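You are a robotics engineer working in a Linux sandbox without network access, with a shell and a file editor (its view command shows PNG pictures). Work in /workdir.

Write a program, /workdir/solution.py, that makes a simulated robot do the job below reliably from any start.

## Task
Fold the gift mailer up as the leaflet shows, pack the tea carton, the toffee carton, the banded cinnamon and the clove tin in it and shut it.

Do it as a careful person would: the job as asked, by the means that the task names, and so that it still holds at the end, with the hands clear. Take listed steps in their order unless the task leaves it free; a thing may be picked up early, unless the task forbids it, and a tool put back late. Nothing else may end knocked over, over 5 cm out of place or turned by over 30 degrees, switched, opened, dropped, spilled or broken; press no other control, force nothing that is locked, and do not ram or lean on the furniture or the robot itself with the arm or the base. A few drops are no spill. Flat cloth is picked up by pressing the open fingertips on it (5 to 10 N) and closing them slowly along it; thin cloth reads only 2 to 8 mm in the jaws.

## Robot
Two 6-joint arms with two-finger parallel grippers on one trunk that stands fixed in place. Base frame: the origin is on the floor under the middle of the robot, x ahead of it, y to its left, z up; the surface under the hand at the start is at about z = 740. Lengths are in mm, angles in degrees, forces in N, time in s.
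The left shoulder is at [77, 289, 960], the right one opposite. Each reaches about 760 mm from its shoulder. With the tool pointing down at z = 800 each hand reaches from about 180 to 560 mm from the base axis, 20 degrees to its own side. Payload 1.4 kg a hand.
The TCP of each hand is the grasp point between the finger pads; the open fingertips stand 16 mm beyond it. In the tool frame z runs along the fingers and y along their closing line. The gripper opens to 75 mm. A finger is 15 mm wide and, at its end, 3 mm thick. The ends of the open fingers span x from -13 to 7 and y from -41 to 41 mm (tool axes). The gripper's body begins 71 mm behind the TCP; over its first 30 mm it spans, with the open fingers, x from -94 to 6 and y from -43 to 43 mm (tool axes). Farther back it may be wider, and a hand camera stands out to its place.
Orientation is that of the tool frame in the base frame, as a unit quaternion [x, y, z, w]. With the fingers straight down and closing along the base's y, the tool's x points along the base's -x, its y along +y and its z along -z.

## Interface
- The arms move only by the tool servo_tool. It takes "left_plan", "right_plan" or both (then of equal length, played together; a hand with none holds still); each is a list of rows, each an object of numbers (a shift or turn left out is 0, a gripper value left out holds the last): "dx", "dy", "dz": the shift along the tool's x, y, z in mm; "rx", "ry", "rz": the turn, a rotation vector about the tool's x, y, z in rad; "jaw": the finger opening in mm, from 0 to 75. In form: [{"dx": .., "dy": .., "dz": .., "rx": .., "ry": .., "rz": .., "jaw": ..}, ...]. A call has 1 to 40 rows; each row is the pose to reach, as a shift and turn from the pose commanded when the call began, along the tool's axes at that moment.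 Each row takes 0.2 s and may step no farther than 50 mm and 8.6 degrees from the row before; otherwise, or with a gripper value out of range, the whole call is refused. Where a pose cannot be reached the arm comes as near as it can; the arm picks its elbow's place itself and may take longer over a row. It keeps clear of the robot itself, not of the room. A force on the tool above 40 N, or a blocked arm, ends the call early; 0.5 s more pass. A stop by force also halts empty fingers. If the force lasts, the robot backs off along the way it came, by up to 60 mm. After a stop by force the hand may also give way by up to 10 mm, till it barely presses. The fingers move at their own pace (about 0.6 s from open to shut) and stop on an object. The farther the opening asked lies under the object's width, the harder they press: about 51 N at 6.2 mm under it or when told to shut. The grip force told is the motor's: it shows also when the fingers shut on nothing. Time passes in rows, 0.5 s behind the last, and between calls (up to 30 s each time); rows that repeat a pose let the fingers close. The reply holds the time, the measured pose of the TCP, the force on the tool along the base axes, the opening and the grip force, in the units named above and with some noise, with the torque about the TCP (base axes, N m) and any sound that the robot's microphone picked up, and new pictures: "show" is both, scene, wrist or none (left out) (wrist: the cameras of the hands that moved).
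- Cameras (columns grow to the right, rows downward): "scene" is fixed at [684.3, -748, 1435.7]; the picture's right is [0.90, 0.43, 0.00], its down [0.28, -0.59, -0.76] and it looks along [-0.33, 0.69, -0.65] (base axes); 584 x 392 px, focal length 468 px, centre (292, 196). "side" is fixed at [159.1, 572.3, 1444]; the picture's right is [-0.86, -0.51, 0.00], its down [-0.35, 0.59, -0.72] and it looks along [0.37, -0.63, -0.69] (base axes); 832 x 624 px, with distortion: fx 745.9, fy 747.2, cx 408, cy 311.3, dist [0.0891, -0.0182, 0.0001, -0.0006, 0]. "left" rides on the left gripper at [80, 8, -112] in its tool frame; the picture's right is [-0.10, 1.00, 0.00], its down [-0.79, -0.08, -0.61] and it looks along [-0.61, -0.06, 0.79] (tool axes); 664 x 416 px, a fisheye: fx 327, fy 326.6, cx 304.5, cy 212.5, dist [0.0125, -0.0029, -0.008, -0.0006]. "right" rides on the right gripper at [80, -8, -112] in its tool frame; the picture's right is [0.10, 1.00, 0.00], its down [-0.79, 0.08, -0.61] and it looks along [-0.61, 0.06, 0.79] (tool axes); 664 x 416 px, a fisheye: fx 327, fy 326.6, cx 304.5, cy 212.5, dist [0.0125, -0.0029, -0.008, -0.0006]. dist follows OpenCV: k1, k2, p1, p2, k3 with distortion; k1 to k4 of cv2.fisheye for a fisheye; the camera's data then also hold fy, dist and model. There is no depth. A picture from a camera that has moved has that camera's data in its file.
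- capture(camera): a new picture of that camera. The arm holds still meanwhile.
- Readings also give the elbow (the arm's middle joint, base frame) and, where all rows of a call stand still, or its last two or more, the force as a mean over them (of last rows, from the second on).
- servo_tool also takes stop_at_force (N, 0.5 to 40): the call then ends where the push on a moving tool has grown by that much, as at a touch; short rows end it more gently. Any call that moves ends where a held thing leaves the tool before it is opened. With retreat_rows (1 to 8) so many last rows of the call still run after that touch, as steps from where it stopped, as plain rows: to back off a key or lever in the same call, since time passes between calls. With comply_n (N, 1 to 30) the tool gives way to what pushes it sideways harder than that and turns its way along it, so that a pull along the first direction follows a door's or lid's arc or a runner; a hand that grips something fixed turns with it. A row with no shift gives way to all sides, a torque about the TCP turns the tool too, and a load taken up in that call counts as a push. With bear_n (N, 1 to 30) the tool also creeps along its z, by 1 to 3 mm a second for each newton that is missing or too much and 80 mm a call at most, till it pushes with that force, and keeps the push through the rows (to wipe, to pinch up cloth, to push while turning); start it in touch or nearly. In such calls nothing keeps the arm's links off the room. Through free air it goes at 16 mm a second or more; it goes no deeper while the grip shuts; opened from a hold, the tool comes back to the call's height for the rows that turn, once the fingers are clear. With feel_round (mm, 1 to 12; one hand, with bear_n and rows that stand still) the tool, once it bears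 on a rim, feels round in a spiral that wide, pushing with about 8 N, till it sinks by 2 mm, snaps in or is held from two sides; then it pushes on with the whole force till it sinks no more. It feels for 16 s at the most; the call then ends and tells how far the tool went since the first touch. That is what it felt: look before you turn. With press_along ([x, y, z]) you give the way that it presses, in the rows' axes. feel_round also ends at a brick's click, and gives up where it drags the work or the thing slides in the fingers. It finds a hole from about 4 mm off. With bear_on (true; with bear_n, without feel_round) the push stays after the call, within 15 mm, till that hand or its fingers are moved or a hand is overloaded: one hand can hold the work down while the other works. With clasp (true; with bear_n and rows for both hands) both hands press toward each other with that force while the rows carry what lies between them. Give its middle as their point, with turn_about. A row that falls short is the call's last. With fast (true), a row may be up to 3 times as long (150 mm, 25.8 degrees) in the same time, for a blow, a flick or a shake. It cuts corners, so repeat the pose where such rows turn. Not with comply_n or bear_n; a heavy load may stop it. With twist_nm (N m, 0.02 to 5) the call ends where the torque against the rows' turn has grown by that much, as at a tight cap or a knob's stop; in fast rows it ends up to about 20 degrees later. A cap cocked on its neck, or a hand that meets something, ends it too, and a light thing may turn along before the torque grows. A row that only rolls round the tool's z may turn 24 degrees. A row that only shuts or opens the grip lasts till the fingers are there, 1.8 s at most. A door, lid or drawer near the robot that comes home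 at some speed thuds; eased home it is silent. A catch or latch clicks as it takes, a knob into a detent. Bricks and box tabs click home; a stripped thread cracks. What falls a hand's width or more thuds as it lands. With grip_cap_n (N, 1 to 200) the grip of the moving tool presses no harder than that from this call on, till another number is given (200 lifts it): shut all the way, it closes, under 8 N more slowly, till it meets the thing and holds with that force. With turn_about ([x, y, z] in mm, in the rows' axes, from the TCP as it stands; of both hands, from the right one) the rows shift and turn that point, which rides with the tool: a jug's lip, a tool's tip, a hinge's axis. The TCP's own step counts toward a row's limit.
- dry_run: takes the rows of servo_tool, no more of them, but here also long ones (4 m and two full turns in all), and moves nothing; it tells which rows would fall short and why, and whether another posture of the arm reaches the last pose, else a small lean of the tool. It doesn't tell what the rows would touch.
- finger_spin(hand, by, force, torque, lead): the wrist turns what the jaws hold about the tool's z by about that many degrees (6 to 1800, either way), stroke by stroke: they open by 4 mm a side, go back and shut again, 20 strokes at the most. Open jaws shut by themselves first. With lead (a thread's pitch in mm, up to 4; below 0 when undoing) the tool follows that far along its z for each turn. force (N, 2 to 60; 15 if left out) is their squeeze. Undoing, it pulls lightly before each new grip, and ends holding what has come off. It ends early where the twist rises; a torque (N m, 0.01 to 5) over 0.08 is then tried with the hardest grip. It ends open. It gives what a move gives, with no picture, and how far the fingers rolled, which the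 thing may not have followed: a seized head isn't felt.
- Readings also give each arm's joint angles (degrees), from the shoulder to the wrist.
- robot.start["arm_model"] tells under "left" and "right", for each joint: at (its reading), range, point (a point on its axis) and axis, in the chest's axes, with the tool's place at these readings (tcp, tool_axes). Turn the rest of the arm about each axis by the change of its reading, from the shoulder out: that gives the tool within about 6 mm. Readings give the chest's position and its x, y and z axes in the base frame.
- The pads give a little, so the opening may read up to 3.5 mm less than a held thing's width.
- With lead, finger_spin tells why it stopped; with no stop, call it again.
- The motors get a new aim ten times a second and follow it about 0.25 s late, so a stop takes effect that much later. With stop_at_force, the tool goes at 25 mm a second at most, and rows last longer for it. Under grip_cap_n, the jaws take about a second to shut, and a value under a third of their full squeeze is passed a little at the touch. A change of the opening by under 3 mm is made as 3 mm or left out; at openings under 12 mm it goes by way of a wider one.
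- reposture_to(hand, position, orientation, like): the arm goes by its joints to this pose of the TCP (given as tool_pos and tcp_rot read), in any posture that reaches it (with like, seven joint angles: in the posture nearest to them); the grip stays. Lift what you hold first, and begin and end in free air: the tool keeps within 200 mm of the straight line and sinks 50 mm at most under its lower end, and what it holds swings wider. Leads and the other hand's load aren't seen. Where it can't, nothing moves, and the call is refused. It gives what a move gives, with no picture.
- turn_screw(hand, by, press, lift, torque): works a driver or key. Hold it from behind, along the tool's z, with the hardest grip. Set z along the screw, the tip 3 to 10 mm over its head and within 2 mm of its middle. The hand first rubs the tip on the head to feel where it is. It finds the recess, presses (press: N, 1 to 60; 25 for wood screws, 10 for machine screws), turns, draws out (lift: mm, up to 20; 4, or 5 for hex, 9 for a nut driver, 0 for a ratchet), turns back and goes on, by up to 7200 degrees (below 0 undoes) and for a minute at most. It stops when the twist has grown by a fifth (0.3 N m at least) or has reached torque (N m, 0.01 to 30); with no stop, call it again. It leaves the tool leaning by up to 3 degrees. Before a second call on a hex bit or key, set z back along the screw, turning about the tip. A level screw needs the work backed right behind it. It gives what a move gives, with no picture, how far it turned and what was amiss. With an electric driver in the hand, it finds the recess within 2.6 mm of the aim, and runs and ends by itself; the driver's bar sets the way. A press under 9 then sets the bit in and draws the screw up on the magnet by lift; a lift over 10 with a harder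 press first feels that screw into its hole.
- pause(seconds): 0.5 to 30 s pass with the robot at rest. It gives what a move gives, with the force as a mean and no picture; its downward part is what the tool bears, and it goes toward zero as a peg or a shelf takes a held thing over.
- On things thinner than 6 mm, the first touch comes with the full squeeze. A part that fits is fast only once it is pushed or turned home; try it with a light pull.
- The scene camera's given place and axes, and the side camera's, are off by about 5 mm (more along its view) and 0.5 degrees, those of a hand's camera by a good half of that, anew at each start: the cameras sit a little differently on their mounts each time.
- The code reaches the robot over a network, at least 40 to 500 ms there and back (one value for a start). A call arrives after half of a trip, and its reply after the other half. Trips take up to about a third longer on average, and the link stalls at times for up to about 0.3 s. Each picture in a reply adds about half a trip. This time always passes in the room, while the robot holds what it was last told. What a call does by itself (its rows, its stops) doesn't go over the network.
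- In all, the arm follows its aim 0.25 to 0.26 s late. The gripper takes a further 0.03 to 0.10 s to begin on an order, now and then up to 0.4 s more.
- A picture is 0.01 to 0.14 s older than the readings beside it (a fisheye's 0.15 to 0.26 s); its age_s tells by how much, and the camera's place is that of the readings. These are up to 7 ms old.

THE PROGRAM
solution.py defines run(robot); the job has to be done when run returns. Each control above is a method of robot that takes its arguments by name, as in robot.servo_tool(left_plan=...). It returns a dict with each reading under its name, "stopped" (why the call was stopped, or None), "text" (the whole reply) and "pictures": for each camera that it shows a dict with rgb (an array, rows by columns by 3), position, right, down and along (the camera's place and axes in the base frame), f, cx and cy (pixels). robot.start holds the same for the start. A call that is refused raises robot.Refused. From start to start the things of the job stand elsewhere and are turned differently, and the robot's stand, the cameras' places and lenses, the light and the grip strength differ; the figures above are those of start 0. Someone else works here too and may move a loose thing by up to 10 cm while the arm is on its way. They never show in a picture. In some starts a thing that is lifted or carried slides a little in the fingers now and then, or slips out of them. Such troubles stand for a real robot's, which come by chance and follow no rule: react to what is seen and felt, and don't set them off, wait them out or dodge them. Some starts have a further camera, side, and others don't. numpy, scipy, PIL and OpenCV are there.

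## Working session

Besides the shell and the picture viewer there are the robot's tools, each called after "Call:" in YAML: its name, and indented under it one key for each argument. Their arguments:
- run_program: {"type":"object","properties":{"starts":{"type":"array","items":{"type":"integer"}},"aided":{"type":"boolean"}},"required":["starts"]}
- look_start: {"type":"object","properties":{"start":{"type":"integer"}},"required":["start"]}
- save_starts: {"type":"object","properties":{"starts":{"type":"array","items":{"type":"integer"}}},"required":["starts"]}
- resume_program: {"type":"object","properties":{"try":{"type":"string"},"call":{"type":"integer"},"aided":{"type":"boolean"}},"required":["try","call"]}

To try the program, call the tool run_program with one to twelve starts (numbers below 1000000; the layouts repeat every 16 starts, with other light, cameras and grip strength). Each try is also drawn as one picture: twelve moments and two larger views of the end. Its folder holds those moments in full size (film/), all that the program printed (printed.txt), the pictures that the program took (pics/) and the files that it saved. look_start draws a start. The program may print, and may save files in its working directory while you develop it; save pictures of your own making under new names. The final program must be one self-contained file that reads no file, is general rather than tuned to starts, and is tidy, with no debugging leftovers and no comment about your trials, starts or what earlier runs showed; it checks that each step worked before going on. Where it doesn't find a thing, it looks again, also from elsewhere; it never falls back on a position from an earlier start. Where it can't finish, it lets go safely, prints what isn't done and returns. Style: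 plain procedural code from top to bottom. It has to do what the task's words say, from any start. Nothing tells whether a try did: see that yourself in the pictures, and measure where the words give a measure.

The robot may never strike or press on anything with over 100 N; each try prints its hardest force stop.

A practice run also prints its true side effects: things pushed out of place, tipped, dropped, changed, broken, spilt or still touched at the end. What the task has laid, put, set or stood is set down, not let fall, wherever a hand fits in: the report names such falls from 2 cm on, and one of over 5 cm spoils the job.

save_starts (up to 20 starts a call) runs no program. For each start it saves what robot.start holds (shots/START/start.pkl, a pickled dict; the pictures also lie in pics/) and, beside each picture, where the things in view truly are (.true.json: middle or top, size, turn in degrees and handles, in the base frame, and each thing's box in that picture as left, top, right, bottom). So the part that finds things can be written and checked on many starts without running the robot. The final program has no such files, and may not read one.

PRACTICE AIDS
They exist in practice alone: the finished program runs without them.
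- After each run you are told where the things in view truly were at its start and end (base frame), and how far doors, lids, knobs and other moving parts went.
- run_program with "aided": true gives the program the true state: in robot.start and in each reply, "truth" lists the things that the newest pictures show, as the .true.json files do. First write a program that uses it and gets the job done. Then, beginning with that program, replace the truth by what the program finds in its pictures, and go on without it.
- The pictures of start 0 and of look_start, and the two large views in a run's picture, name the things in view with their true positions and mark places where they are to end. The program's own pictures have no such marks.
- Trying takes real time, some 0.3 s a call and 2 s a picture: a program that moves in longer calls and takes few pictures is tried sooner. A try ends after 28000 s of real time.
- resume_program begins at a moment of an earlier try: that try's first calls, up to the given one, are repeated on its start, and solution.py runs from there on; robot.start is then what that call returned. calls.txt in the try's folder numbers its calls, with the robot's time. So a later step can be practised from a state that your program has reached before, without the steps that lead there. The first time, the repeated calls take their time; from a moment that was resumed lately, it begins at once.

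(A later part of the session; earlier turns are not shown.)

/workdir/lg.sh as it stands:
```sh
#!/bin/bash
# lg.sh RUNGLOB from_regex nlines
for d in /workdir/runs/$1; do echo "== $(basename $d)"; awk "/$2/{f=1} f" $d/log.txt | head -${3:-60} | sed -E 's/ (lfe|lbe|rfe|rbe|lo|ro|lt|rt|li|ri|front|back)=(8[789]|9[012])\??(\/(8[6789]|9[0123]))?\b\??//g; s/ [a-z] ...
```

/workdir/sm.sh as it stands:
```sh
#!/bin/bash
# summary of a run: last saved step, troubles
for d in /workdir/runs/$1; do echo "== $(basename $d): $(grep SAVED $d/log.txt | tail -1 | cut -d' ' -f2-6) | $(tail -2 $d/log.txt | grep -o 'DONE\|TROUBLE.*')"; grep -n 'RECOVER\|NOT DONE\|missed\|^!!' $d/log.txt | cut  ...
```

Call:
run_program:
  starts: [32,34,37,40,41,42,44,47]
  aided: true

```text
start 32: the program ran to its end; ended at 1222 s after 530 calls; force stops 0; side effects: none; picture: runs/088_start32/film.png
truly, at the start (base frame, mm): gift mailer middle [407.0, -79.0, 741.0], turned -86.0 degrees; tea carton middle [349.0, 224.0, 750.0], turned -67.0 degrees; gift mailer inside top [411.0, -79.0, 743.0], turned -86.0 degrees; toffee carton middle [481.0, 204.0, 749.0], turned -55.0 degrees; banded cinnamon middle [443.0, -408.0, 749.0], turned 21.0 degrees; clove tin middle [331.0, -341.0, 749.0], turned -28.0 degrees; gift mailer left front ear middle [312.0, 40.0, 741.0], turned to -0.0 degrees (shut 90.0, open 0.0); gift mailer left inner wall middle [394.0, 124.0, 741.0], turned to 0.0 degrees (shut 90.0, open 0.0); gift mailer left wall top middle [396.0, 90.0, 741.0], turned to 0.0 degrees (shut 90.0, open 0.0); gift mailer left outer wall middle [398.0, 55.0, 741.0], turned to -0.0 degrees (shut 90.0, open 0.0); gift mailer right front ear middle [329.0, -210.0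, 741.0], turned to -0.0 degrees (shut 90.0, open 0.0); gift mailer front wall middle [319.0, -85.0, 741.0], turned to 0.0 degrees (shut 90.0, open 0.0); gift mailer right outer wall middle [416.0, -214.0, 741.0], turned to -0.0 degrees (shut 90.0, open 0.0); gift mailer left back ear middle [485.0, 51.0, 741.0], turned to 0.0 degrees (shut 90.0, open 0.0); gift mailer right wall top middle [418.0, -249.0, 741.0], turned to 0.0 degrees (shut 90.0, open 0.0); gift mailer right inner wall middle [420.0, -283.0, 741.0], turned to 0.0 degrees (shut 90.0, open 0.0)
truly, at the end (base frame, mm): gift mailer middle [406.0, 2.0, 741.0], turned -87.0 degrees; tea carton middle [411.0, -7.0, 753.0], turned 2.0 degrees; gift mailer inside top [410.0, 2.0, 743.0], turned -87.0 degrees; toffee carton middle [405.0, 54.0, 752.0], turned 2.0 degrees; banded cinnamon middle [412.0, -61.0, 752.0], turned 5.0 degrees; gift mailer left wall top middle [402.0, 102.0, 804.0], turned to 92.9 degrees (shut 90.0, open 0.0); gift mailer right wall top middle [411.0, -98.0, 805.0], turned to 86.2 degrees (shut 90.0, open 0.0); gift mailer left outer wall middle [402.0, 106.0, 773.0], turned to 89.6 degrees (shut 90.0, open 0.0); gift mailer left lid wing middle [403.0, 92.0, 780.0], turned to 94.1 degrees (shut 90.0, open 0.0); gift mailer left front ear middle [370.0, 101.0, 772.0], turned to 89.5 degrees (shut 90.0, open 0.0); gift mailer right outer wall middle [411.0, -101.0, 773.0], turned to 89.6 degrees (shut 90.0, open 0.0); gift mailer right lid wing middle [411.0, -88.0, 780.0], turned to 93.4 degrees (shut 90.0, open 0.0); gift mailer left inner wall middle [402.0, 99.0, 773.0], turned to 86.4 degrees (shut 90.0, open 0.0); gift mailer right inner wall middle [411.0, -94.0, 774.0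], turned to 93.2 degrees (shut 90.0, open 0.0); gift mailer lid middle [407.0, 2.0, 803.0], turned to 90.5 degrees (shut 90.0, open 0.0); gift mailer tuck flap middle [352.0, 0.0, 773.0], turned to 89.2 degrees (shut 90.0, open 0.0)
truly, parts that move: gift mailer left front ear turns from 90 (shut) to 0 (open) degrees: -0 at the start, -9.3 to 155.8 on the way, 89.5 at the end; gift mailer left inner wall turns from 90 (shut) to 0 (open) degrees: 0 at the start, 0 to 110 on the way, 86.4 at the end; gift mailer left wall top turns from 90 (shut) to 0 (open) degrees: 0 at the start, -5.3 to 98.7 on the way, 92.9 at the end; gift mailer left outer wall turns from 90 (shut) to 0 (open) degrees: -0 at the start, -0.7 to 90.5 on the way, 89.6 at the end; gift mailer right front ear turns from 90 (shut) to 0 (open) degrees: -0 at the start, -9.3 to 155.9 on the way, 89.5 at the end; gift mailer front wall turns from 90 (shut) to 0 (open) degrees: 0 at the start, 0 to 139.5 on the way, 89.3 at the end; gift mailer right outer wall turns from 90 (shut) to 0 (open) degrees: -0 at the start, -0.1 to 90.5 on the way, 89.6 at the end; gift mailer left back ear turns from 90 (shut) to 0 (open) degrees: 0 at the start, -15.7 to 150.3 on the way, 89.5 at the end
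trouble: the right fingers missed the card

start 34: the program ran to its end; ended at 1411 s after 595 calls; force stops 0; side effects: none; picture: runs/088_start34/film.png
truly, at the start (base frame, mm): gift mailer middle [384.0, 66.0, 741.0], turned -122.0 degrees; tea carton middle [286.0, 285.0, 750.0], turned 60.0 degrees; gift mailer inside top [387.0, 64.0, 743.0], turned -122.0 degrees; toffee carton middle [575.0, 330.0, 749.0], turned 11.0 degrees; banded cinnamon middle [357.0, -393.0, 749.0], turned 93.0 degrees; clove tin middle [326.0, -230.0, 749.0], turned -151.0 degrees; gift mailer right wall top middle [293.0, -78.0, 741.0], turned to 0.0 degrees (shut 90.0, open 0.0); gift mailer left front ear middle [377.0, 218.0, 741.0], turned to -0.0 degrees (shut 90.0, open 0.0); gift mailer right outer wall middle [311.0, -48.0, 741.0], turned to -0.0 degrees (shut 90.0, open 0.0); gift mailer right inner wall middle [274.0, -106.0, 741.0], turned to 0.0 degrees (shut 90.0, open 0.0); gift mailer right back ear middle [390.0, -86.0, 741.0], turned to 0.0 degrees (shut 90.0, open 0.0); gift mailer front wall middle [309.0, 113.0, 741.0], turned to 0.0 degrees (shut 90.0, open 0.0); gift mailer left outer wall middle [456.0, 180.0, 741.0], turned to -0.0 degrees (shut 90.0, open 0.0); gift mailer right front ear middle [244.0, 7.0, 741.0], turned to -0.0 degrees (shut 90.0, open 0.0); gift mailer left wall top middle [474.0, 210.0, 741.0], turned to 0.0 degrees (shut 90.0, open 0.0); gift mailer left inner wall middle [493.0, 239.0, 741.0], turned to 0.0 degrees (shut 90.0, open 0.0)
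truly, at the end (base frame, mm): gift mailer middle [346.0, 13.0, 741.0], turned -53.0 degrees; tea carton middle [355.0, 27.0, 753.0], turned 33.0 degrees; gift mailer inside top [349.0, 16.0, 743.0], turned -53.0 degrees; toffee carton middle [318.0, 84.0, 752.0], turned 37.0 degrees; banded cinnamon middle [386.0, -25.0, 752.0], turned -142.0 degrees; clove tin middle [365.0, 26.0, 772.0], turned -95.0 degrees; gift mailer left lid wing middle [295.0, 91.0, 836.0], turned to 88.4 degrees (shut 90.0, open 0.0); gift mailer right lid wing middle [405.0, -56.0, 836.0], turned to 92.4 degrees (shut 90.0, open 0.0); gift mailer tuck flap middle [319.0, -7.0, 886.0], turned to 70.2 degrees (shut 90.0, open 0.0); gift mailer right wall top middle [406.0, -67.0, 805.0], turned to 85.2 degrees (shut 90.0, open 0.0); gift mailer left wall top middle [286.0, 93.0, 804.0], turned to 93.2 degrees (shut 90.0, open 0.0); gift mailer right front ear middle [381.0, -86.0, 772.0], turned to 89.5 degrees (shut 90.0, open 0.0); gift mailer left back ear middle [311.0, 112.0, 772.0], turned to 89.5 degrees (shut 90.0, open 0.0); gift mailer lid middle [366.0, 28.0, 849.0], turned to 36.3 degrees (shut 90.0, open 0.0); gift mailer right outer wall middle [408.0, -70.0, 773.0], turned to 89.6 degrees (shut 90.0, open 0.0); gift mailer right inner wall middle [404.0, -64.0, 774.0], turned to 94.1 degrees (shut 90.0, open 0.0)
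truly, parts that move: gift mailer right wall top turns from 90 (shut) to 0 (open) degrees: 0 at the start, 0 to 98.5 on the way, 85.2 at the end; gift mailer left front ear turns from 90 (shut) to 0 (open) degrees: -0 at the start, -10.8 to 155.8 on the way, 89.5 at the end; gift mailer right outer wall turns from 90 (shut) to 0 (open) degrees: -0 at the start, -0.2 to 90.4 on the way, 89.6 at the end; gift mailer right inner wall turns from 90 (shut) to 0 (open) degrees: 0 at the start, 0 to 108.7 on the way, 94.1 at the end; gift mailer right back ear turns from 90 (shut) to 0 (open) degrees: 0 at the start, -39.5 to 147.7 on the way, 89.5 at the end; gift mailer front wall turns from 90 (shut) to 0 (open) degrees: 0 at the start, 0 to 140.1 on the way, 89.3 at the end; gift mailer left outer wall turns from 90 (shut) to 0 (open) degrees: -0 at the start, -0.3 to 90.4 on the way, 89.6 at the end; gift mailer right front ear turns from 90 (shut) to 0 (open) degrees: -0 at the start, -10.8 to 155.4 on the way, 89.5 at the end

start 37: the program ran to its end; ended at 1209 s after 547 calls; force stops 1, the hardest at 40 N; side effects: none; picture: runs/088_start37/film.png
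truly, at the start (base frame, mm): gift mailer middle [356.0, -14.0, 741.0], turned -59.0 degrees; tea carton middle [345.0, 368.0, 750.0], turned -62.0 degrees; gift mailer inside top [359.0, -12.0, 743.0], turned -59.0 degrees; toffee carton middle [510.0, 261.0, 749.0], turned 28.0 degrees; banded cinnamon middle [490.0, -255.0, 749.0], turned 65.0 degrees; clove tin middle [661.0, -160.0, 749.0], turned -55.0 degrees; gift mailer left wall top middle [269.0, 132.0, 741.0], turned to 0.0 degrees (shut 90.0, open 0.0); gift mailer left outer wall middle [287.0, 102.0, 741.0], turned to -0.0 degrees (shut 90.0, open 0.0); gift mailer left inner wall middle [252.0, 161.0, 741.0], turned to 0.0 degrees (shut 90.0, open 0.0); gift mailer left back ear middle [367.0, 137.0, 741.0], turned to 0.0 degrees (shut 90.0, open 0.0); gift mailer left front ear middle [218.0, 49.0, 741.0], turned to -0.0 degrees (shut 90.0, open 0.0); gift mailer left lid wing middle [447.0, 174.0, 741.0], turned to 0.0 degrees (shut 90.0, open 0.0); gift mailer back wall middle [432.0, 31.0, 741.0], turned to -0.0 degrees (shut 90.0, open 0.0); gift mailer front wall middle [281.0, -59.0, 741.0], turned to 0.0 degrees (shut 90.0, open 0.0); gift mailer lid middle [506.0, 75.0, 741.0], turned to -0.0 degrees (shut 90.0, open 0.0); gift mailer tuck flap middle [577.0, 117.0, 741.0], turned to -0.0 degrees (shut 90.0, open 0.0)
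truly, at the end (base frame, mm): gift mailer middle [387.0, -6.0, 741.0], turned -83.0 degrees; tea carton middle [402.0, -11.0, 753.0], turned 6.0 degrees; toffee carton middle [389.0, 50.0, 752.0], turned 6.0 degrees; banded cinnamon middle [399.0, -65.0, 752.0], turned 7.0 degrees; clove tin middle [403.0, -11.0, 772.0], turned 26.0 degrees; gift mailer right wall top middle [400.0, -105.0, 805.0], turned to 87.9 degrees (shut 90.0, open 0.0); gift mailer left wall top middle [375.0, 94.0, 805.0], turned to 87.4 degrees (shut 90.0, open 0.0); gift mailer right outer wall middle [400.0, -108.0, 773.0], turned to 89.6 degrees (shut 90.0, open 0.0); gift mailer right lid wing middle [399.0, -95.0, 780.0], turned to 93.5 degrees (shut 90.0, open 0.0); gift mailer left outer wall middle [375.0, 97.0, 773.0], turned to 89.6 degrees (shut 90.0, open 0.0); gift mailer right inner wall middle [399.0, -101.0, 774.0], turned to 91.5 degrees (shut 90.0, open 0.0); gift mailer left lid wing middle [377.0, 84.0, 780.0], turned to 93.6 degrees (shut 90.0, open 0.0); gift mailer left inner wall middle [376.0, 90.0, 774.0], turned to 91.9 degrees (shut 90.0, open 0.0); gift mailer left front ear middle [344.0, 90.0, 772.0], turned to 89.5 degrees (shut 90.0, open 0.0); gift mailer left back ear middle [406.0, 98.0, 771.0], turned to 89.5 degrees (shut 90.0, open 0.0); gift mailer lid middle [388.0, -6.0, 803.0], turned to 90.4 degrees (shut 90.0, open 0.0)
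truly, parts that move: gift mailer left wall top turns from 90 (shut) to 0 (open) degrees: 0 at the start, -5.4 to 98.1 on the way, 87.4 at the end; gift mailer left outer wall turns from 90 (shut) to 0 (open) degrees: -0 at the start, -0.2 to 90.4 on the way, 89.6 at the end; gift mailer left inner wall turns from 90 (shut) to 0 (open) degrees: 0 at the start, 0 to 108.2 on the way, 91.9 at the end; gift mailer left back ear turns from 90 (shut) to 0 (open) degrees: 0 at the start, -15.8 to 147.1 on the way, 89.5 at the end; gift mailer left front ear turns from 90 (shut) to 0 (open) degrees: -0 at the start, -9.8 to 155.7 on the way, 89.5 at the end; gift mailer left lid wing turns from 90 (shut) to 0 (open) degrees: 0 at the start, 0 to 157 on the way, 93.6 at the end; gift mailer back wall turns from 90 (shut) to 0 (open) degrees: -0 at the start, -0.1 to 149.8 on the way, 91 at the end; gift mailer front wall turns from 90 (shut) to 0 (open) degrees: 0 at the start, 0 to 139.7 on the way, 89.4 at the end

start 40: the program ran to its end; ended at 1400 s after 621 calls; force stops 1, the hardest at 40 N; side effects: toffee carton was let fall 5 cm into its place; picture: runs/088_start40/film.png
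truly, at the start (base frame, mm): gift mailer middle [328.0, -11.0, 741.0], turned -110.0 degrees; tea carton middle [238.0, 322.0, 750.0], turned 132.0 degrees; gift mailer inside top [331.0, -12.0, 743.0], turned -110.0 degrees; toffee carton middle [463.0, 426.0, 749.0], turned 165.0 degrees; banded cinnamon middle [317.0, -309.0, 749.0], turned 25.0 degrees; clove tin middle [328.0, -389.0, 749.0], turned -161.0 degrees; gift mailer right front ear middle [204.0, -99.0, 741.0], turned to -0.0 degrees (shut 90.0, open 0.0); gift mailer right outer wall middle [282.0, -138.0, 741.0], turned to -0.0 degrees (shut 90.0, open 0.0); gift mailer left front ear middle [289.0, 136.0, 741.0], turned to -0.0 degrees (shut 90.0, open 0.0); gift mailer right wall top middle [270.0, -171.0, 741.0], turned to 0.0 degrees (shut 90.0, open 0.0); gift mailer front wall middle [245.0, 19.0, 741.0], turned to 0.0 degrees (shut 90.0, open 0.0); gift mailer left wall top middle [385.0, 149.0, 741.0], turned to 0.0 degrees (shut 90.0, open 0.0); gift mailer left outer wall middle [374.0, 116.0, 741.0], turned to -0.0 degrees (shut 90.0, open 0.0); gift mailer left inner wall middle [397.0, 181.0, 741.0], turned to 0.0 degrees (shut 90.0, open 0.0); gift mailer right inner wall middle [258.0, -203.0, 741.0], turned to 0.0 degrees (shut 90.0, open 0.0); gift mailer right back ear middle [367.0, -158.0, 741.0], turned to 0.0 degrees (shut 90.0, open 0.0)
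truly, at the end (base frame, mm): gift mailer middle [402.0, 3.0, 741.0], turned -90.0 degrees; tea carton middle [413.0, -4.0, 753.0], turned -178.0 degrees; toffee carton middle [412.0, 72.0, 752.0], turned -176.0 degrees; banded cinnamon middle [407.0, -56.0, 752.0], turned -2.0 degrees; clove tin middle [419.0, -4.0, 772.0], turned -74.0 degrees; gift mailer left wall top middle [402.0, 103.0, 804.0], turned to 93.7 degrees (shut 90.0, open 0.0); gift mailer right wall top middle [403.0, -97.0, 805.0], turned to 87.4 degrees (shut 90.0, open 0.0); gift mailer left lid wing middle [397.0, 93.0, 809.0], turned to 94.6 degrees (shut 90.0, open 0.0); gift mailer right lid wing middle [399.0, -87.0, 809.0], turned to 93.9 degrees (shut 90.0, open 0.0); gift mailer left outer wall middle [402.0, 107.0, 773.0], turned to 89.6 degrees (shut 90.0, open 0.0); gift mailer left front ear middle [370.0, 103.0, 772.0], turned to 89.5 degrees (shut 90.0, open 0.0); gift mailer right outer wall middle [403.0, -101.0, 773.0], turned to 89.6 degrees (shut 90.0, open 0.0); gift mailer left inner wall middle [402.0, 99.0, 773.0], turned to 85.6 degrees (shut 90.0, open 0.0); gift mailer right inner wall middle [403.0, -93.0, 774.0], turned to 91.9 degrees (shut 90.0, open 0.0); gift mailer right back ear middle [434.0, -97.0, 771.0], turned to 89.5 degrees (shut 90.0, open 0.0); gift mailer tuck flap middle [354.0, 3.0, 827.0], turned to 105.0 degrees (shut 90.0, open 0.0)
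truly, parts that move: gift mailer right front ear turns from 90 (shut) to 0 (open) degrees: -0 at the start, -11.8 to 155.6 on the way, 89.5 at the end; gift mailer right outer wall turns from 90 (shut) to 0 (open) degrees: -0 at the start, -0.2 to 90.5 on the way, 89.6 at the end; gift mailer left front ear turns from 90 (shut) to 0 (open) degrees: -0 at the start, -11.8 to 155.9 on the way, 89.5 at the end; gift mailer right wall top turns from 90 (shut) to 0 (open) degrees: 0 at the start, -5 to 98 on the way, 87.4 at the end; gift mailer front wall turns from 90 (shut) to 0 (open) degrees: 0 at the start, 0 to 140.6 on the way, 89.4 at the end; gift mailer left wall top turns from 90 (shut) to 0 (open) degrees: 0 at the start, -5.5 to 98.9 on the way, 93.7 at the end; gift mailer left outer wall turns from 90 (shut) to 0 (open) degrees: -0 at the start, -1.1 to 90.5 on the way, 89.6 at the end; gift mailer left inner wall turns from 90 (shut) to 0 (open) degrees: 0 at the start, -0.1 to 106.6 on the way, 85.6 at the end
trouble: a move ended early (out of reach)
trouble: a move ended early (out of reach)

start 41: the program ran to its end; ended at 295 s after 155 calls; force stops 0; side effects: none; picture: runs/088_start41/film.png
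truly, at the start (base frame, mm): gift mailer middle [247.0, -82.0, 741.0], turned -94.0 degrees; tea carton middle [313.0, 345.0, 750.0], turned 81.0 degrees; gift mailer inside top [251.0, -82.0, 743.0], turned -94.0 degrees; toffee carton middle [308.0, 219.0, 749.0], turned 25.0 degrees; banded cinnamon middle [482.0, -303.0, 749.0], turned -121.0 degrees; clove tin middle [382.0, -392.0, 749.0], turned -144.0 degrees; gift mailer left inner wall middle [262.0, 122.0, 741.0], turned to 0.0 degrees (shut 90.0, open 0.0); gift mailer left wall top middle [259.0, 88.0, 741.0], turned to 0.0 degrees (shut 90.0, open 0.0); gift mailer left back ear middle [342.0, 36.0, 741.0], turned to 0.0 degrees (shut 90.0, open 0.0); gift mailer left outer wall middle [257.0, 53.0, 741.0], turned to -0.0 degrees (shut 90.0, open 0.0); gift mailer left lid wing middle [430.0, 20.0, 741.0], turned to 0.0 degrees (shut 90.0, open 0.0); gift mailer right back ear middle [324.0, -213.0, 741.0], turned to 0.0 degrees (shut 90.0, open 0.0); gift mailer left front ear middle [170.0, 49.0, 741.0], turned to -0.0 degrees (shut 90.0, open 0.0); gift mailer right lid wing middle [412.0, -210.0, 741.0], turned to 0.0 degrees (shut 90.0, open 0.0); gift mailer right outer wall middle [237.0, -216.0, 741.0], turned to -0.0 degrees (shut 90.0, open 0.0); gift mailer right wall top middle [234.0, -251.0, 741.0], turned to 0.0 degrees (shut 90.0, open 0.0)
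truly, at the end (base frame, mm): gift mailer middle [314.0, -22.0, 742.0], turned -60.0 degrees; tea carton middle [349.0, 477.0, 750.0], turned 0.0 degrees; gift mailer inside top [317.0, -20.0, 743.0], turned -60.0 degrees; toffee carton middle [418.0, 384.0, 749.0], turned 0.0 degrees; banded cinnamon middle [495.0, -381.0, 749.0], turned 179.0 degrees; clove tin middle [382.0, -392.0, 749.0], turned -144.0 degrees; gift mailer left back ear middle [328.0, 130.0, 742.0], turned to 0.1 degrees (shut 90.0, open 0.0); gift mailer right front ear middle [300.0, -173.0, 742.0], turned to 0.1 degrees (shut 90.0, open 0.0); gift mailer left wall top middle [230.0, 126.0, 742.0], turned to -0.1 degrees (shut 90.0, open 0.0); gift mailer left inner wall middle [213.0, 156.0, 742.0], turned to 0.1 degrees (shut 90.0, open 0.0); gift mailer left outer wall middle [247.0, 96.0, 742.0], turned to 0.0 degrees (shut 90.0, open 0.0); gift mailer left lid wing middle [409.0, 165.0, 742.0], turned to 0.2 degrees (shut 90.0, open 0.0); gift mailer right inner wall middle [415.0, -199.0, 742.0], turned to -0.0 degrees (shut 90.0, open 0.0); gift mailer right wall top middle [398.0, -170.0, 742.0], turned to -0.1 degrees (shut 90.0, open 0.0); gift mailer right outer wall middle [380.0, -139.0, 742.0], turned to 0.1 degrees (shut 90.0, open 0.0); gift mailer back wall middle [391.0, 22.0, 742.0], turned to -0.0 degrees (shut 90.0, open 0.0)
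truly, parts that move: gift mailer left inner wall turns from 90 (shut) to 0 (open) degrees: 0 at the start, 0 to 0.2 on the way, 0.1 at the end; gift mailer left wall top turns from 90 (shut) to 0 (open) degrees: 0 at the start, -0.2 to 0 on the way, -0.1 at the end; gift mailer left back ear turns from 90 (shut) to 0 (open) degrees: 0 at the start, 0 to 0.1 on the way, 0.1 at the end; gift mailer left outer wall turns from 90 (shut) to 0 (open) degrees: -0 at the start, -0 to 0.1 on the way, 0 at the end; gift mailer left lid wing turns from 90 (shut) to 0 (open) degrees: 0 at the start, 0 to 0.2 on the way, 0.2 at the end; gift mailer right back ear turns from 90 (shut) to 0 (open) degrees: 0 at the start, 0 to 0.4 on the way, 0.3 at the end; gift mailer left front ear turns from 90 (shut) to 0 (open) degrees: -0 at the start, -0 to 0.2 on the way, 0.2 at the end; gift mailer right lid wing turns from 90 (shut) to 0 (open) degrees: 0 at the start, 0 to 0.2 on the way, 0.2 at the end
trouble: a move ended early (out of reach)
trouble: a move ended early (out of reach)
trouble: a move ended early (out of reach)

start 42: the program ran to its end; ended at 543 s after 272 calls; force stops 0; side effects: none; picture: runs/088_start42/film.png
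truly, at the start (base frame, mm): gift mailer middle [492.0, -68.0, 741.0], turned 83.0 degrees; tea carton middle [439.0, 275.0, 750.0], turned -55.0 degrees; gift mailer inside top [489.0, -68.0, 743.0], turned 83.0 degrees; toffee carton middle [566.0, 339.0, 749.0], turned 73.0 degrees; banded cinnamon middle [360.0, -338.0, 749.0], turned 104.0 degrees; clove tin middle [532.0, -465.0, 749.0], turned -7.0 degrees; gift mailer right lid wing middle [334.0, 68.0, 741.0], turned to 0.0 degrees (shut 90.0, open 0.0); gift mailer left lid wing middle [304.0, -160.0, 741.0], turned to 0.0 degrees (shut 90.0, open 0.0); gift mailer left back ear middle [391.0, -181.0, 741.0], turned to 0.0 degrees (shut 90.0, open 0.0); gift mailer right back ear middle [422.0, 67.0, 741.0], turned to 0.0 degrees (shut 90.0, open 0.0); gift mailer left outer wall middle [475.0, -202.0, 741.0], turned to -0.0 degrees (shut 90.0, open 0.0); gift mailer left wall top middle [471.0, -237.0, 741.0], turned to 0.0 degrees (shut 90.0, open 0.0); gift mailer lid middle [319.0, -46.0, 741.0], turned to -0.0 degrees (shut 90.0, open 0.0); gift mailer left inner wall middle [467.0, -271.0, 741.0], turned to 0.0 degrees (shut 90.0, open 0.0); gift mailer tuck flap middle [237.0, -36.0, 741.0], turned to -0.0 degrees (shut 90.0, open 0.0); gift mailer back wall middle [405.0, -57.0, 741.0], turned to -0.0 degrees (shut 90.0, open 0.0)
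truly, at the end (base frame, mm): gift mailer middle [462.0, -54.0, 742.0], turned 22.0 degrees; tea carton middle [428.0, 381.0, 750.0], turned 0.0 degrees; gift mailer inside top [461.0, -50.0, 743.0], turned 22.0 degrees; toffee carton middle [489.0, 486.0, 749.0], turned 1.0 degrees; banded cinnamon middle [360.0, -385.0, 749.0], turned 180.0 degrees; clove tin middle [532.0, -465.0, 749.0], turned -7.0 degrees; gift mailer left inner wall middle [273.0, -129.0, 742.0], turned to 0.0 degrees (shut 90.0, open 0.0); gift mailer tuck flap middle [367.0, 185.0, 742.0], turned to -0.0 degrees (shut 90.0, open 0.0); gift mailer left wall top middle [304.0, -116.0, 742.0], turned to -0.1 degrees (shut 90.0, open 0.0); gift mailer left front ear middle [378.0, -180.0, 742.0], turned to 0.1 degrees (shut 90.0, open 0.0); gift mailer left outer wall middle [337.0, -103.0, 742.0], turned to 0.1 degrees (shut 90.0, open 0.0); gift mailer left lid wing middle [291.0, 66.0, 742.0], turned to 0.2 degrees (shut 90.0, open 0.0); gift mailer lid middle [398.0, 109.0, 742.0], turned to 0.0 degrees (shut 90.0, open 0.0); gift mailer left back ear middle [314.0, -19.0, 742.0], turned to 0.3 degrees (shut 90.0, open 0.0); gift mailer front wall middle [495.0, -135.0, 742.0], turned to 0.1 degrees (shut 90.0, open 0.0); gift mailer back wall middle [430.0, 28.0, 741.0], turned to 0.0 degrees (shut 90.0, open 0.0)
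truly, parts that move: gift mailer right lid wing turns from 90 (shut) to 0 (open) degrees: 0 at the start, 0 to 0.2 on the way, 0.2 at the end; gift mailer left lid wing turns from 90 (shut) to 0 (open) degrees: 0 at the start, 0 to 0.2 on the way, 0.2 at the end; gift mailer left back ear turns from 90 (shut) to 0 (open) degrees: 0 at the start, 0 to 0.3 on the way, 0.3 at the end; gift mailer right back ear turns from 90 (shut) to 0 (open) degrees: 0 at the start, 0 to 0.3 on the way, 0.3 at the end; gift mailer left outer wall turns from 90 (shut) to 0 (open) degrees: -0 at the start, -0 to 0.1 on the way, 0.1 at the end; gift mailer left wall top turns from 90 (shut) to 0 (open) degrees: 0 at the start, -0.1 to 0 on the way, -0.1 at the end; gift mailer lid turns from 90 (shut) to 0 (open) degrees: -0 at the start, -0 to -0 on the way, 0 at the end; gift mailer left inner wall turns from 90 (shut) to 0 (open) degrees: 0 at the start, 0 to 0.1 on the way, 0 at the end
trouble: the blank lies out of reach
trouble: the blank lies out of reach
trouble: the blank lies out of reach
trouble: the blank lies out of reach
trouble: the blank lies out of reach
trouble: the blank lies out of reach
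trouble: the blank lies out of reach
trouble: the blank lies out of reach
trouble: the blank lies out of reach
trouble: the blank lies out of reach
trouble: the blank lies out of reach
trouble: the blank lies out of reach
trouble: the blank lies out of reach
trouble: the blank lies out of reach

start 44: the program ran to its end; ended at 1313 s after 516 calls; force stops 0; side effects: none; picture: runs/088_start44/film.png
truly, at the start (base frame, mm): gift mailer middle [465.0, 66.0, 741.0], turned -108.0 degrees; tea carton middle [321.0, 214.0, 750.0], turned 174.0 degrees; gift mailer inside top [469.0, 65.0, 743.0], turned -108.0 degrees; toffee carton middle [457.0, 351.0, 749.0], turned -58.0 degrees; banded cinnamon middle [714.0, -328.0, 749.0], turned 122.0 degrees; clove tin middle [404.0, -321.0, 749.0], turned -129.0 degrees; gift mailer left front ear middle [421.0, 212.0, 741.0], turned to -0.0 degrees (shut 90.0, open 0.0); gift mailer right front ear middle [345.0, -26.0, 741.0], turned to -0.0 degrees (shut 90.0, open 0.0); gift mailer right inner wall middle [403.0, -128.0, 741.0], turned to 0.0 degrees (shut 90.0, open 0.0); gift mailer right wall top middle [414.0, -95.0, 741.0], turned to 0.0 degrees (shut 90.0, open 0.0); gift mailer front wall middle [382.0, 93.0, 741.0], turned to 0.0 degrees (shut 90.0, open 0.0); gift mailer right outer wall middle [424.0, -62.0, 741.0], turned to -0.0 degrees (shut 90.0, open 0.0); gift mailer left outer wall middle [506.0, 195.0, 741.0], turned to -0.0 degrees (shut 90.0, open 0.0); gift mailer left wall top middle [517.0, 228.0, 741.0], turned to 0.0 degrees (shut 90.0, open 0.0); gift mailer left inner wall middle [527.0, 261.0, 741.0], turned to 0.0 degrees (shut 90.0, open 0.0); gift mailer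 right back ear middle [510.0, -79.0, 741.0], turned to 0.0 degrees (shut 90.0, open 0.0)
truly, at the end (base frame, mm): gift mailer middle [384.0, 9.0, 741.0], turned -86.0 degrees; tea carton middle [390.0, 19.0, 753.0], turned -178.0 degrees; toffee carton middle [382.0, 79.0, 752.0], turned 4.0 degrees; banded cinnamon middle [394.0, -25.0, 752.0], turned -167.0 degrees; clove tin middle [420.0, -55.0, 762.0], turned 150.0 degrees; gift mailer left wall top middle [378.0, 109.0, 805.0], turned to 90.3 degrees (shut 90.0, open 0.0); gift mailer right wall top middle [391.0, -91.0, 805.0], turned to 86.0 degrees (shut 90.0, open 0.0); gift mailer left outer wall middle [377.0, 113.0, 773.0], turned to 89.6 degrees (shut 90.0, open 0.0); gift mailer left lid wing middle [379.0, 101.0, 779.0], turned to 89.5 degrees (shut 90.0, open 0.0); gift mailer left inner wall middle [378.0, 106.0, 773.0], turned to 89.1 degrees (shut 90.0, open 0.0); gift mailer right front ear middle [360.0, -93.0, 772.0], turned to 89.5 degrees (shut 90.0, open 0.0); gift mailer right outer wall middle [392.0, -94.0, 773.0], turned to 89.6 degrees (shut 90.0, open 0.0); gift mailer left back ear middle [408.0, 111.0, 771.0], turned to 89.5 degrees (shut 90.0, open 0.0); gift mailer right lid wing middle [392.0, -83.0, 779.0], turned to 89.1 degrees (shut 90.0, open 0.0); gift mailer right inner wall middle [391.0, -87.0, 774.0], turned to 93.3 degrees (shut 90.0, open 0.0); gift mailer right back ear middle [422.0, -88.0, 771.0], turned to 89.5 degrees (shut 90.0, open 0.0)
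truly, parts that move: gift mailer left front ear turns from 90 (shut) to 0 (open) degrees: -0 at the start, -11.3 to 155.5 on the way, 89.5 at the end; gift mailer right front ear turns from 90 (shut) to 0 (open) degrees: -0 at the start, -11.3 to 156.2 on the way, 89.5 at the end; gift mailer right inner wall turns from 90 (shut) to 0 (open) degrees: 0 at the start, -0.1 to 110.3 on the way, 93.3 at the end; gift mailer right wall top turns from 90 (shut) to 0 (open) degrees: 0 at the start, -0.9 to 98.1 on the way, 86 at the end; gift mailer front wall turns from 90 (shut) to 0 (open) degrees: 0 at the start, 0 to 140.4 on the way, 89.3 at the end; gift mailer right outer wall turns from 90 (shut) to 0 (open) degrees: -0 at the start, -0.1 to 90.4 on the way, 89.6 at the end; gift mailer left outer wall turns from 90 (shut) to 0 (open) degrees: -0 at the start, -0.3 to 90.4 on the way, 89.6 at the end; gift mailer left wall top turns from 90 (shut) to 0 (open) degrees: 0 at the start, -5.5 to 98.6 on the way, 90.3 at the end

start 47: the program ran to its end; ended at 1347 s after 604 calls; force stops 0; side effects: none; picture: runs/088_start47/film.png
truly, at the start (base frame, mm): gift mailer middle [475.0, -156.0, 741.0], turned -21.0 degrees; tea carton middle [421.0, 172.0, 750.0], turned 80.0 degrees; gift mailer inside top [477.0, -152.0, 743.0], turned -21.0 degrees; toffee carton middle [297.0, 303.0, 749.0], turned 57.0 degrees; banded cinnamon middle [384.0, -386.0, 749.0], turned -40.0 degrees; clove tin middle [611.0, -399.0, 749.0], turned 102.0 degrees; gift mailer left inner wall middle [285.0, -82.0, 741.0], turned to 0.0 degrees (shut 90.0, open 0.0); gift mailer left back ear middle [390.0, -30.0, 741.0], turned to 0.0 degrees (shut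 90.0, open 0.0); gift mailer left wall top middle [317.0, -95.0, 741.0], turned to 0.0 degrees (shut 90.0, open 0.0); gift mailer left front ear middle [327.0, -192.0, 741.0], turned to -0.0 degrees (shut 90.0, open 0.0); gift mailer left outer wall middle [349.0, -107.0, 741.0], turned to -0.0 degrees (shut 90.0, open 0.0); gift mailer left lid wing middle [431.0, 49.0, 741.0], turned to 0.0 degrees (shut 90.0, open 0.0); gift mailer front wall middle [444.0, -238.0, 741.0], turned to 0.0 degrees (shut 90.0, open 0.0); gift mailer back wall middle [507.0, -74.0, 741.0], turned to -0.0 degrees (shut 90.0, open 0.0); gift mailer lid middle [538.0, 7.0, 741.0], turned to -0.0 degrees (shut 90.0, open 0.0); gift mailer right front ear middle [560.0, -282.0, 741.0], turned to -0.0 degrees (shut 90.0, open 0.0)
truly, at the end (base frame, mm): gift mailer middle [403.0, 21.0, 741.0], turned -79.0 degrees; toffee carton middle [400.0, 95.0, 752.0], turned 12.0 degrees; banded cinnamon middle [409.0, 8.0, 752.0], turned 10.0 degrees; clove tin middle [420.0, 88.0, 772.0], turned 151.0 degrees; gift mailer left wall top middle [383.0, 119.0, 805.0], turned to 88.8 degrees (shut 90.0, open 0.0); gift mailer left lid wing middle [381.0, 111.0, 795.0], turned to 88.8 degrees (shut 90.0, open 0.0); gift mailer left outer wall middle [382.0, 122.0, 773.0], turned to 89.6 degrees (shut 90.0, open 0.0); gift mailer right wall top middle [422.0, -78.0, 805.0], turned to 85.7 degrees (shut 90.0, open 0.0); gift mailer left inner wall middle [384.0, 115.0, 774.0], turned to 90.5 degrees (shut 90.0, open 0.0); gift mailer left front ear middle [352.0, 113.0, 772.0], turned to 89.5 degrees (shut 90.0, open 0.0); gift mailer right lid wing middle [417.0, -69.0, 795.0], turned to 93.0 degrees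 (shut 90.0, open 0.0); gift mailer right front ear middle [391.0, -84.0, 772.0], turned to 89.5 degrees (shut 90.0, open 0.0); gift mailer right outer wall middle [423.0, -81.0, 773.0], turned to 89.6 degrees (shut 90.0, open 0.0); gift mailer right inner wall middle [422.0, -74.0, 774.0], turned to 93.7 degrees (shut 90.0, open 0.0); gift mailer lid middle [405.0, 21.0, 818.0], turned to 74.9 degrees (shut 90.0, open 0.0); gift mailer right back ear middle [453.0, -71.0, 771.0], turned to 89.5 degrees (shut 90.0, open 0.0)
truly, parts that move: gift mailer left inner wall turns from 90 (shut) to 0 (open) degrees: 0 at the start, -0.1 to 109.6 on the way, 90.5 at the end; gift mailer left back ear turns from 90 (shut) to 0 (open) degrees: 0 at the start, -18.2 to 148 on the way, 89.5 at the end; gift mailer left wall top turns from 90 (shut) to 0 (open) degrees: 0 at the start, -5.4 to 98.7 on the way, 88.8 at the end; gift mailer left front ear turns from 90 (shut) to 0 (open) degrees: -0 at the start, -10.6 to 155.5 on the way, 89.5 at the end; gift mailer left outer wall turns from 90 (shut) to 0 (open) degrees: -0 at the start, -0.4 to 90.4 on the way, 89.6 at the end; gift mailer left lid wing turns from 90 (shut) to 0 (open) degrees: 0 at the start, 0 to 158.7 on the way, 88.8 at the end; gift mailer front wall turns from 90 (shut) to 0 (open) degrees: 0 at the start, 0 to 140.1 on the way, 89.3 at the end; gift mailer back wall turns from 90 (shut) to 0 (open) degrees: -0 at the start, -0.1 to 150.7 on the way, 91.1 at the end
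trouble: a move ended early (out of reach)
```

```bash
cd /workdir; ./sm.sh '088*' 130
```

```text
== 088_start32: shut call 530 t 1221.5 | DONE
31:RECOVER the right fingers missed the card
33:NOT DONE {'front': 85}
== 088_start34: turn_flaps_in call 499 t 1218.6 | TROUBLE could not fold: lid, tuck
116:NOT DONE {'lid': 90, 'tuck': 90}
126:NOT DONE {'lid': 90, 'tuck': 90}
140:NOT DONE {'lid': 90, 'tuck': 90}
== 088_start37: shut call 547 t 1208.6 | DONE
10:missed l [279.4 159.4  15.7] F [ 0.4 -0.1 -0.7] w 0.0 40.6 [356 -14 31]
58:!! servo_tool stopped in row 10 (right hand): the force on the tool passed its limit at 40 N (the readings are from after the s
61:!! servo_tool None left hand out of reach, approached as far as the arm can: row 1 (row 1: the arm can't take that pose from th
72:!! servo_tool None right hand out of reach, approached as far as the arm can: row 1 (row 1: the arm can't take that pose from t
== 088_start40: turn_flaps_in call 564 t 1290.2 | TROUBLE could not fold: lid, tuck
24:!! servo_tool None right hand out of reach, approached as far as the arm can: row 2 (row 2: the arm would meet the robot's body
26:RECOVER a move ended early (out of reach)
28:NOT DONE {'front': 16}
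30:!! servo_tool None right hand out of reach, approached as far as the arm can: row 2 (row 2: the arm would meet the robot's body
32:!! servo_tool None right hand out of reach, approached as far as the arm can: row 2 (row 2: the arm would meet the robot's body
34:RECOVER a move ended early (out of reach)
35:!! servo_tool None right hand out of reach, approached as far as the arm can: row 1 (row 1: the arm would meet the robot's body
38:NOT DONE {'front': 16}
40:!! servo_tool None right hand out of reach, approached as far as the arm can: row 1 (row 1: the arm would meet the robot's body
81:!! servo_tool stopped in row 7 (left hand): the force on the tool passed its limit at 40 N (the readings are from after the sto
85:!! servo_tool None right hand out of reach, approached as far as the arm can: row 1 (row 1: the arm can't take that pose from t
124:!! servo_tool None left hand out of reach, approached as far as the arm can: row 1 (row 1: the arm can't take that pose from t
128:!! servo_tool None left hand out of reach, approached as far as the arm can: row 1 (row 1: the arm can't take that pose from t
142:NOT DONE {'lid': 90, 'tuck': 90}
145:NOT DONE {'lid': 90, 'tuck': 90}
148:NOT DONE {'lid': 90, 'tuck': 90}
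== 088_start41: lay_blank call 104 t 196.4 | TROUBLE could not fold: front
26:!! servo_tool None right hand out of reach, approached as far as the arm can: row 6 (row 6: the arm would meet the robot's body
28:RECOVER a move ended early (out of reach)
30:NOT DONE {'front': 16}
32:!! servo_tool None right hand out of reach, approached as far as the arm can: row 6 (row 6: the arm would meet the robot's body
34:RECOVER a move ended early (out of reach)
35:!! servo_tool None right hand out of reach, approached as far as the arm can: row 3 (row 3: the arm would meet the robot's body
38:NOT DONE {'front': 16}
40:!! servo_tool None right hand out of reach, approached as far as the arm can: row 6 (row 6: the arm would meet the robot's body
42:!! servo_tool None right hand out of reach, approached as far as the arm can: row 1 (row 1: the arm would meet the robot's body
44:RECOVER a move ended early (out of reach)
46:NOT DONE {'front': 16}
== 088_start42: clear_table call 60 t 140.3 | TROUBLE the blank could not be laid straight
10:missed l [ -23.  -425.9   19.2] F [-0.5 -0.5 -1.8] w 0.0 16.4 [492 -68 173]
20:RECOVER the blank lies out of reach
22:RECOVER the blank lies out of reach
24:RECOVER the blank lies out of reach
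26:RECOVER the blank lies out of reach
28:RECOVER the blank lies out of reach
30:RECOVER the blank lies out of reach
32:RECOVER the blank lies out of reach
34:RECOVER the blank lies out of reach
36:RECOVER the blank lies out of reach
38:RECOVER the blank lies out of reach
40:RECOVER the blank lies out of reach
42:RECOVER the blank lies out of reach
44:RECOVER the blank lies out of reach
46:RECOVER the blank lies out of reach
== 088_start44: shut call 516 t 1311.4 | DONE
== 088_start47: turn_flaps_in call 510 t 1181.8 | TROUBLE could not fold: lid, tuck
56:NOT DONE {'right back ear': 90, 'right front ear': 90}
107:!! servo_tool None left hand out of reach, approached as far as the arm can: row 10 (row 10: the arm would meet the robot's bo
109:RECOVER a move ended early (out of reach)
111:NOT DONE {'lid': 90, 'tuck': 90}
122:NOT DONE {'lid': 90, 'tuck': 90}
132:NOT DONE {'lid': 90, 'tuck': 90}
```

```bash
cd /workdir
for s in 34 40 47 32 37 44; do ./lg.sh "088_start$s" 'SAVED turn_flaps' 45 200 | sed -E 's/ (lt|li|rt|ri)=[-0-9?\/]*//g' | cut -c1-170; done
```

```text
== 088_start34
SAVED turn_flaps_in call 499 t 1218.6 [392 1 -2][393.4 2.6 -1.9] lid=1?/3 tuck=41/41 lw=88/91 rw=93/91
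f 97ri 333 0.56 mis 0.003 [392 1 -2][393.9 2.4 -2.3] lid=1/3 tuck=41/41 lw=88/91 rw=93?/91
wedge [392 1 -2] lid=10 tuck=136 lw=88 rw=93
in [384 31 -2 t16] lid=78 tuck=145 lw=89 rw=93
 (lost)
free [384 11 3] lid=75 tuck=101 lw=89 rw=93?
pressed [384 11 3] lid=79 tuck=99 lw=89 rw=93?
f 98le, 99ri, 100sc 522 0.64 mis 0.037 [383 12 3][385.9 9. 1.8] lid=48?/58 tuck=87?/80 lw=89/91 rw=93/91
f 98le, 99ri, 100sc 282 0.8 mis 0.023 [383 12 3][383.3 10.6 2.9] lid=48?/76 tuck=87?/86 lw=89/91 rw=93/91
 rescan {lid: np.float64(56.132419383338245)}
f 98le, 99ri, 100sc 642 0.53 mis 0.008 [383 12 3][383.5 11.4 2.8] lid=48?/51 tuck=87?/84 lw=89/91 rw=93/91
NOT DONE {lid: 90, tuck: 90}
f 101ri 259 0.69 mis 0.019 [383 10 3][384.8 12.8 2.7] lid=47/51 tuck=87/84 lw=91/91 rw=93?/91
wedge [384 11 3] lid=54 tuck=134 lw=92 rw=93
 (lost)
in [391 12 3] lid=75 tuck=126 lw=89 rw=92
free [385 9 0] lid=78 tuck=100 lw=89 rw=92?
pressed [385 9 0] lid=79 tuck=99 lw=89 rw=92?
f 102le, 103ri, 104sc 426 0.81 mis 0.027 [384 10 0][384.4 10.4 0.7]/84 lid=49?/76 tuck=87?/88 lw=89/91 rw=92/91
 rescan {lid: np.float64(61.18584135009466)}
f 102le, 103ri, 104sc 338 0.88 mis 0.006 [384 10 0][384.3 10. 1.1] lid=49?/59 tuck=87?/88 lw=89/91 rw=92/91
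NOT DONE {lid: 90, tuck: 90}
f 105ri 136 0.96 mis 0.016 [384 10 0][386.1 12.2 -0.5] lid=48/59 tuck=87/88 lw=90/91 rw=92?/91
wedge [384 10 0] back=84 lid=43 tuck=110 lw=89 rw=92
in [386 11 0 t8] back=84? lid=59 tuck=108 lw=89 rw=92
free [320 -21 2 t9] back=110 lid=22 tuck=122 lw=88 rw=92
pressed [315 -28 5 t11] back=113 lid=22 tuck=121 lw=88 rw=92
f 106le, 107ri, 108sc 156 0.96 mis 0.238 [346 13 37][374.3 8.4 0.2] lid=36/85 tuck=70/88 lw=88/91 rw=92/91
 rescan {lid: np.float64(45.3438416331344), tuck: np.float64(27.58532535604091)}
f 106le, 107ri, 108sc 132 1.1 mis 0.229 [346 13 37][376.6 10.1 -1.6]/94 lid=36/48 tuck=70/28 lw=88/91 rw=92/91
f 106le, 107ri, 108sc 392 1.03 mis 0.015 [346 13 37][343.9 9.6 35.4] lid=36/69 tuck=70/89 lw=88/91 rw=92/91
 rescan {lid: np.float64(39.42845045523666), tuck: np.float64(109.19654719451974)}
f 106le, 107ri, 108sc 507 0.85 mis 0.003 [346 13 37][346.1 12.5 36.4] lid=36/36 tuck=70/110 lw=88/91 rw=92/91
 rescan {tuck: np.float64(69.52076023286844)}
f 106le, 107ri, 108sc 536 0.58 mis 0.003 [346 13 37][345.9 12.9 36.3] lid=36/37 tuck=70/70 lw=88/91 rw=92/91
NOT DONE {lid: 90, tuck: 90}
TROUBLE could not fold: lid, tuck
[346 13 37][345.9 12.9 36.3] lid=36/37 tuck=70/70 lw=88/91 rw=92/91
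== 088_start40
SAVED turn_flaps_in call 564 t 1290.2 [404 4 1][397.6 0.3 1.4] tuck=43/42 lw=94/95 rw=94/94
f 117ri 299 0.46 mis 0.005 [404 5 1][397.6 1.5 1.2] tuck=43/42 lw=94/95 rw=94/94
wedge [404 5 1] lid=9 tuck=137 lw=94 rw=94
 (lost)
in [402 5 0] lid=75 tuck=135 lw=94 rw=94
 (lost)
free [403 3 0] lid=78 tuck=99 lw=94 rw=94?
pressed [403 3 0] lid=79 tuck=99 lw=95 rw=94?
f 118le, 119ri, 120sc 650 0.66 mis 0.004 [403 3 0][396.1 1.3 0.4] lid=73/76 tuck=102?/89 lw=95/95 rw=94/94
 rescan {tuck: np.float64(108.54150294623716)}
f 118le, 119ri, 120sc 553 0.64 mis 0.003 [403 3 0][395.8 0.6 0.5] lid=73/73 tuck=102?/107 lw=95/95 rw=94/94
NOT DONE {lid: 90, tuck: 90}
pressed [403 3 0] lid=79 tuck=99 lw=95 rw=94
f 121le, 122ri, 123sc 631 0.56 mis 0.003 [403 3 0][395.9 0.6 0.4] lid=74/76 tuck=102?/89 lw=95/95 rw=94/94
NOT DONE {lid: 90, tuck: 90}
pressed [403 3 0] lid=79 tuck=99 lw=95 rw=94
f 124le, 125ri, 126sc 712 0.61 mis 0.007 [402 3 0][395.6 1.2 0.6] lid=62?/65 tuck=105/100 lw=95/95 rw=94/94
NOT DONE {lid: 90, tuck: 90}
TROUBLE could not fold: lid, tuck
[402 3 0][395.6 1.2 0.6] lid=62?/65 tuck=105/100 lw=95/95 rw=94/94
== 088_start47
SAVED turn_flaps_in call 510 t 1181.8 [378 3 4][377.1 3.1 4.1] tuck=40/41 lw=94/95 rw=94/95
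!! servo_tool None left hand out of reach, approached as far as the arm can: row 10 (row 10: the arm would meet the robots body; short by 6.0 mm and 1.0 degrees) | left j
 in [shut_lid, tuck_in, hold_down, move, move, send] (left, sent, ([ 13.8, 16. , 147.1, -22.3, 54.8, 40.2]), plan, ([ 13.4, 19. , 147.2, -26.1, 54.3, 39.8]), read, [13.8,
RECOVER a move ended early (out of reach)
f 102le, 103ri, 104sc 945 0.59 mis 0.002 [367 28 4][365.6 26.9 4.4] tuck=40/41 lw=94/95 rw=93/95
NOT DONE {lid: 90, tuck: 90}
f 105ri 243 0.58 mis 0.004 [365 28 5][365.3 28.1 4.5] tuck=40?/40 lw=94/95 rw=93?/95
f 106le, 107ri, 108sc 1003 0.57 mis 0.001 [393 1 1][391.8 0.6 0.8] tuck=40?/41 lw=94/95 rw=93/95
f 109ri 287 0.61 mis 0.003 [393 1 1][391.4 0.5 0.6] tuck=40/41 lw=94/95 rw=93/95
wedge [393 1 1] lid=10 tuck=134 lw=94 rw=93
in [397 3 2] lid=63 tuck=136 lw=93 rw=93
free [397 3 2] lid=63 tuck=105 lw=90 rw=93
pressed [393 5 2] lid=79 tuck=99 lw=89 rw=93?
f 110le, 111ri, 112sc 493 0.87 mis 0.005 [393 5 2][390.6 3.9 1.8] lid=51?/78 tuck=82?/97 lw=89/95 rw=93/95
 rescan {lid: np.float64(42.6169688639346)}
f 110le, 111ri, 112sc 770 0.62 mis 0.002 [393 5 2][391.1 4.3 1.8] lid=51?/44 tuck=82?/82 lw=89/96 rw=93/95
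NOT DONE {lid: 90, tuck: 90}
f 113ri 195 0.58 mis 0.004 [393 5 2][390.8 3.9 1.3] lid=45/44 tuck=82/82 lw=89/96 rw=93/95
wedge [393 5 2] lid=56 tuck=126 lw=89 rw=93
in [402 41 8 t16] lid=75 tuck=125 lw=89 rw=93
free [397 26 11] lid=78 tuck=99 lw=89 rw=93?
pressed [403 21 11] lid=79 tuck=99 lw=89 rw=93
f 114le, 115ri, 116sc 471 1.1 mis 0.036 [403 21 11][396.1 12.3 8.5] lid=75/86 tuck=101?/93 lw=89/96 rw=93/95
 rescan {tuck: np.float64(107.62376095305015)}
f 114le, 115ri, 116sc 439 0.98 mis 0.046 [403 21 11][394.7 12. 6.9] lid=75/86 tuck=101?/108 lw=89/96 rw=93/95
f 114le, 115ri, 116sc 588 0.52 mis 0.002 [403 21 11][400.4 19.5 11.4] lid=75/77 tuck=101?/94 lw=89/96 rw=93/95
NOT DONE {lid: 90, tuck: 90}
TROUBLE could not fold: lid, tuck
[403 21 11][400.4 19.5 11.4] lid=75/77 tuck=101?/94 lw=89/96 rw=93/95
== 088_start32
SAVED turn_flaps_in call 496 t 1163.7 [408 6 4][407.2 6.1 3.3] tuck=45/44 lw=94/95 rw=94/94
f 96ri 354 0.74 mis 0.004 [408 6 4][406.5 6. 2.8] tuck=45/44 lw=94/95 rw=94/94
wedge [408 6 4] lid=8 tuck=137 lw=94 rw=94
in [408 6 3] lid=77 tuck=134 lw=94 rw=94
free [407 2 2] lid=79 tuck=99 lw=94 rw=94?
pressed [406 3 3] lid=91 tuck=88 lw=94 rw=94?
f 97le, 98ri, 99sc 626 0.63 mis 0.008 [406 2 3][404.2 2.4 2.8] lid=90/87 tuck=89/89 lw=94/95 rw=93/94
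SAVED shut call 530 t 1221.5 [406 2 3][404.2 2.4 2.8] lid=90/87 tuck=89/89 lw=94/95 rw=93/94
DONE
== 088_start37
SAVED turn_flaps_in call 512 t 1151.4 [390 0 6][388.9 -1. 6.4] tuck=42/43 lw=94/96 rw=94/93
f 94ri 328 0.71 mis 0.003 [390 0 6][388.3 -0.1 6.2] tuck=42/43 lw=94/96 rw=94?/93
wedge [390 0 6] lid=9 tuck=139 lw=94 rw=94
in [384 -1 6] lid=75 tuck=138 lw=94 rw=94
 (lost)
free [386 -4 7] lid=79 tuck=99 lw=94 rw=94?
pressed [387 -5 7] lid=91 tuck=88 lw=94 rw=94?
f 95le, 96ri, 97sc 578 0.64 mis 0.004 [387 -6 7][386.6 -6.7 6.9] lid=90/89 tuck=89?/90 lw=94/96 rw=94/93
SAVED shut call 547 t 1208.6 [387 -6 7][386.6 -6.7 6.9] lid=90/89 tuck=89?/90 lw=94/96 rw=94/93
DONE
== 088_start44
SAVED turn_flaps_in call 482 t 1243.9 [390 2 2][390.3 2.7 1.9] tuck=42/43 lw=90/94 rw=89/91
f 90ri 313 0.71 mis 0.005 [390 2 2][390.5 3.6 1.6] tuck=42/43 lw=90/94 rw=89/91
wedge [390 2 2] lid=8 tuck=135 lw=90 rw=89
in [369 26 1 t14] back=76 lid=66 tuck=145 lw=90 rw=88
free [385 10 4] lid=76 tuck=101 lw=90 rw=89?
pressed [384 10 4] lid=91 tuck=88 lw=90 rw=89?
f 91le, 92ri, 93sc 548 0.81 mis 0.020 [384 9 4][387.6 6.1 3.7] lid=91?/93 tuck=88?/90 lw=90/94 rw=89/91
SAVED shut call 516 t 1311.4 [384 9 4][387.6 6.1 3.7] lid=91?/93 tuck=88?/90 lw=90/94 rw=89/91
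DONE
```

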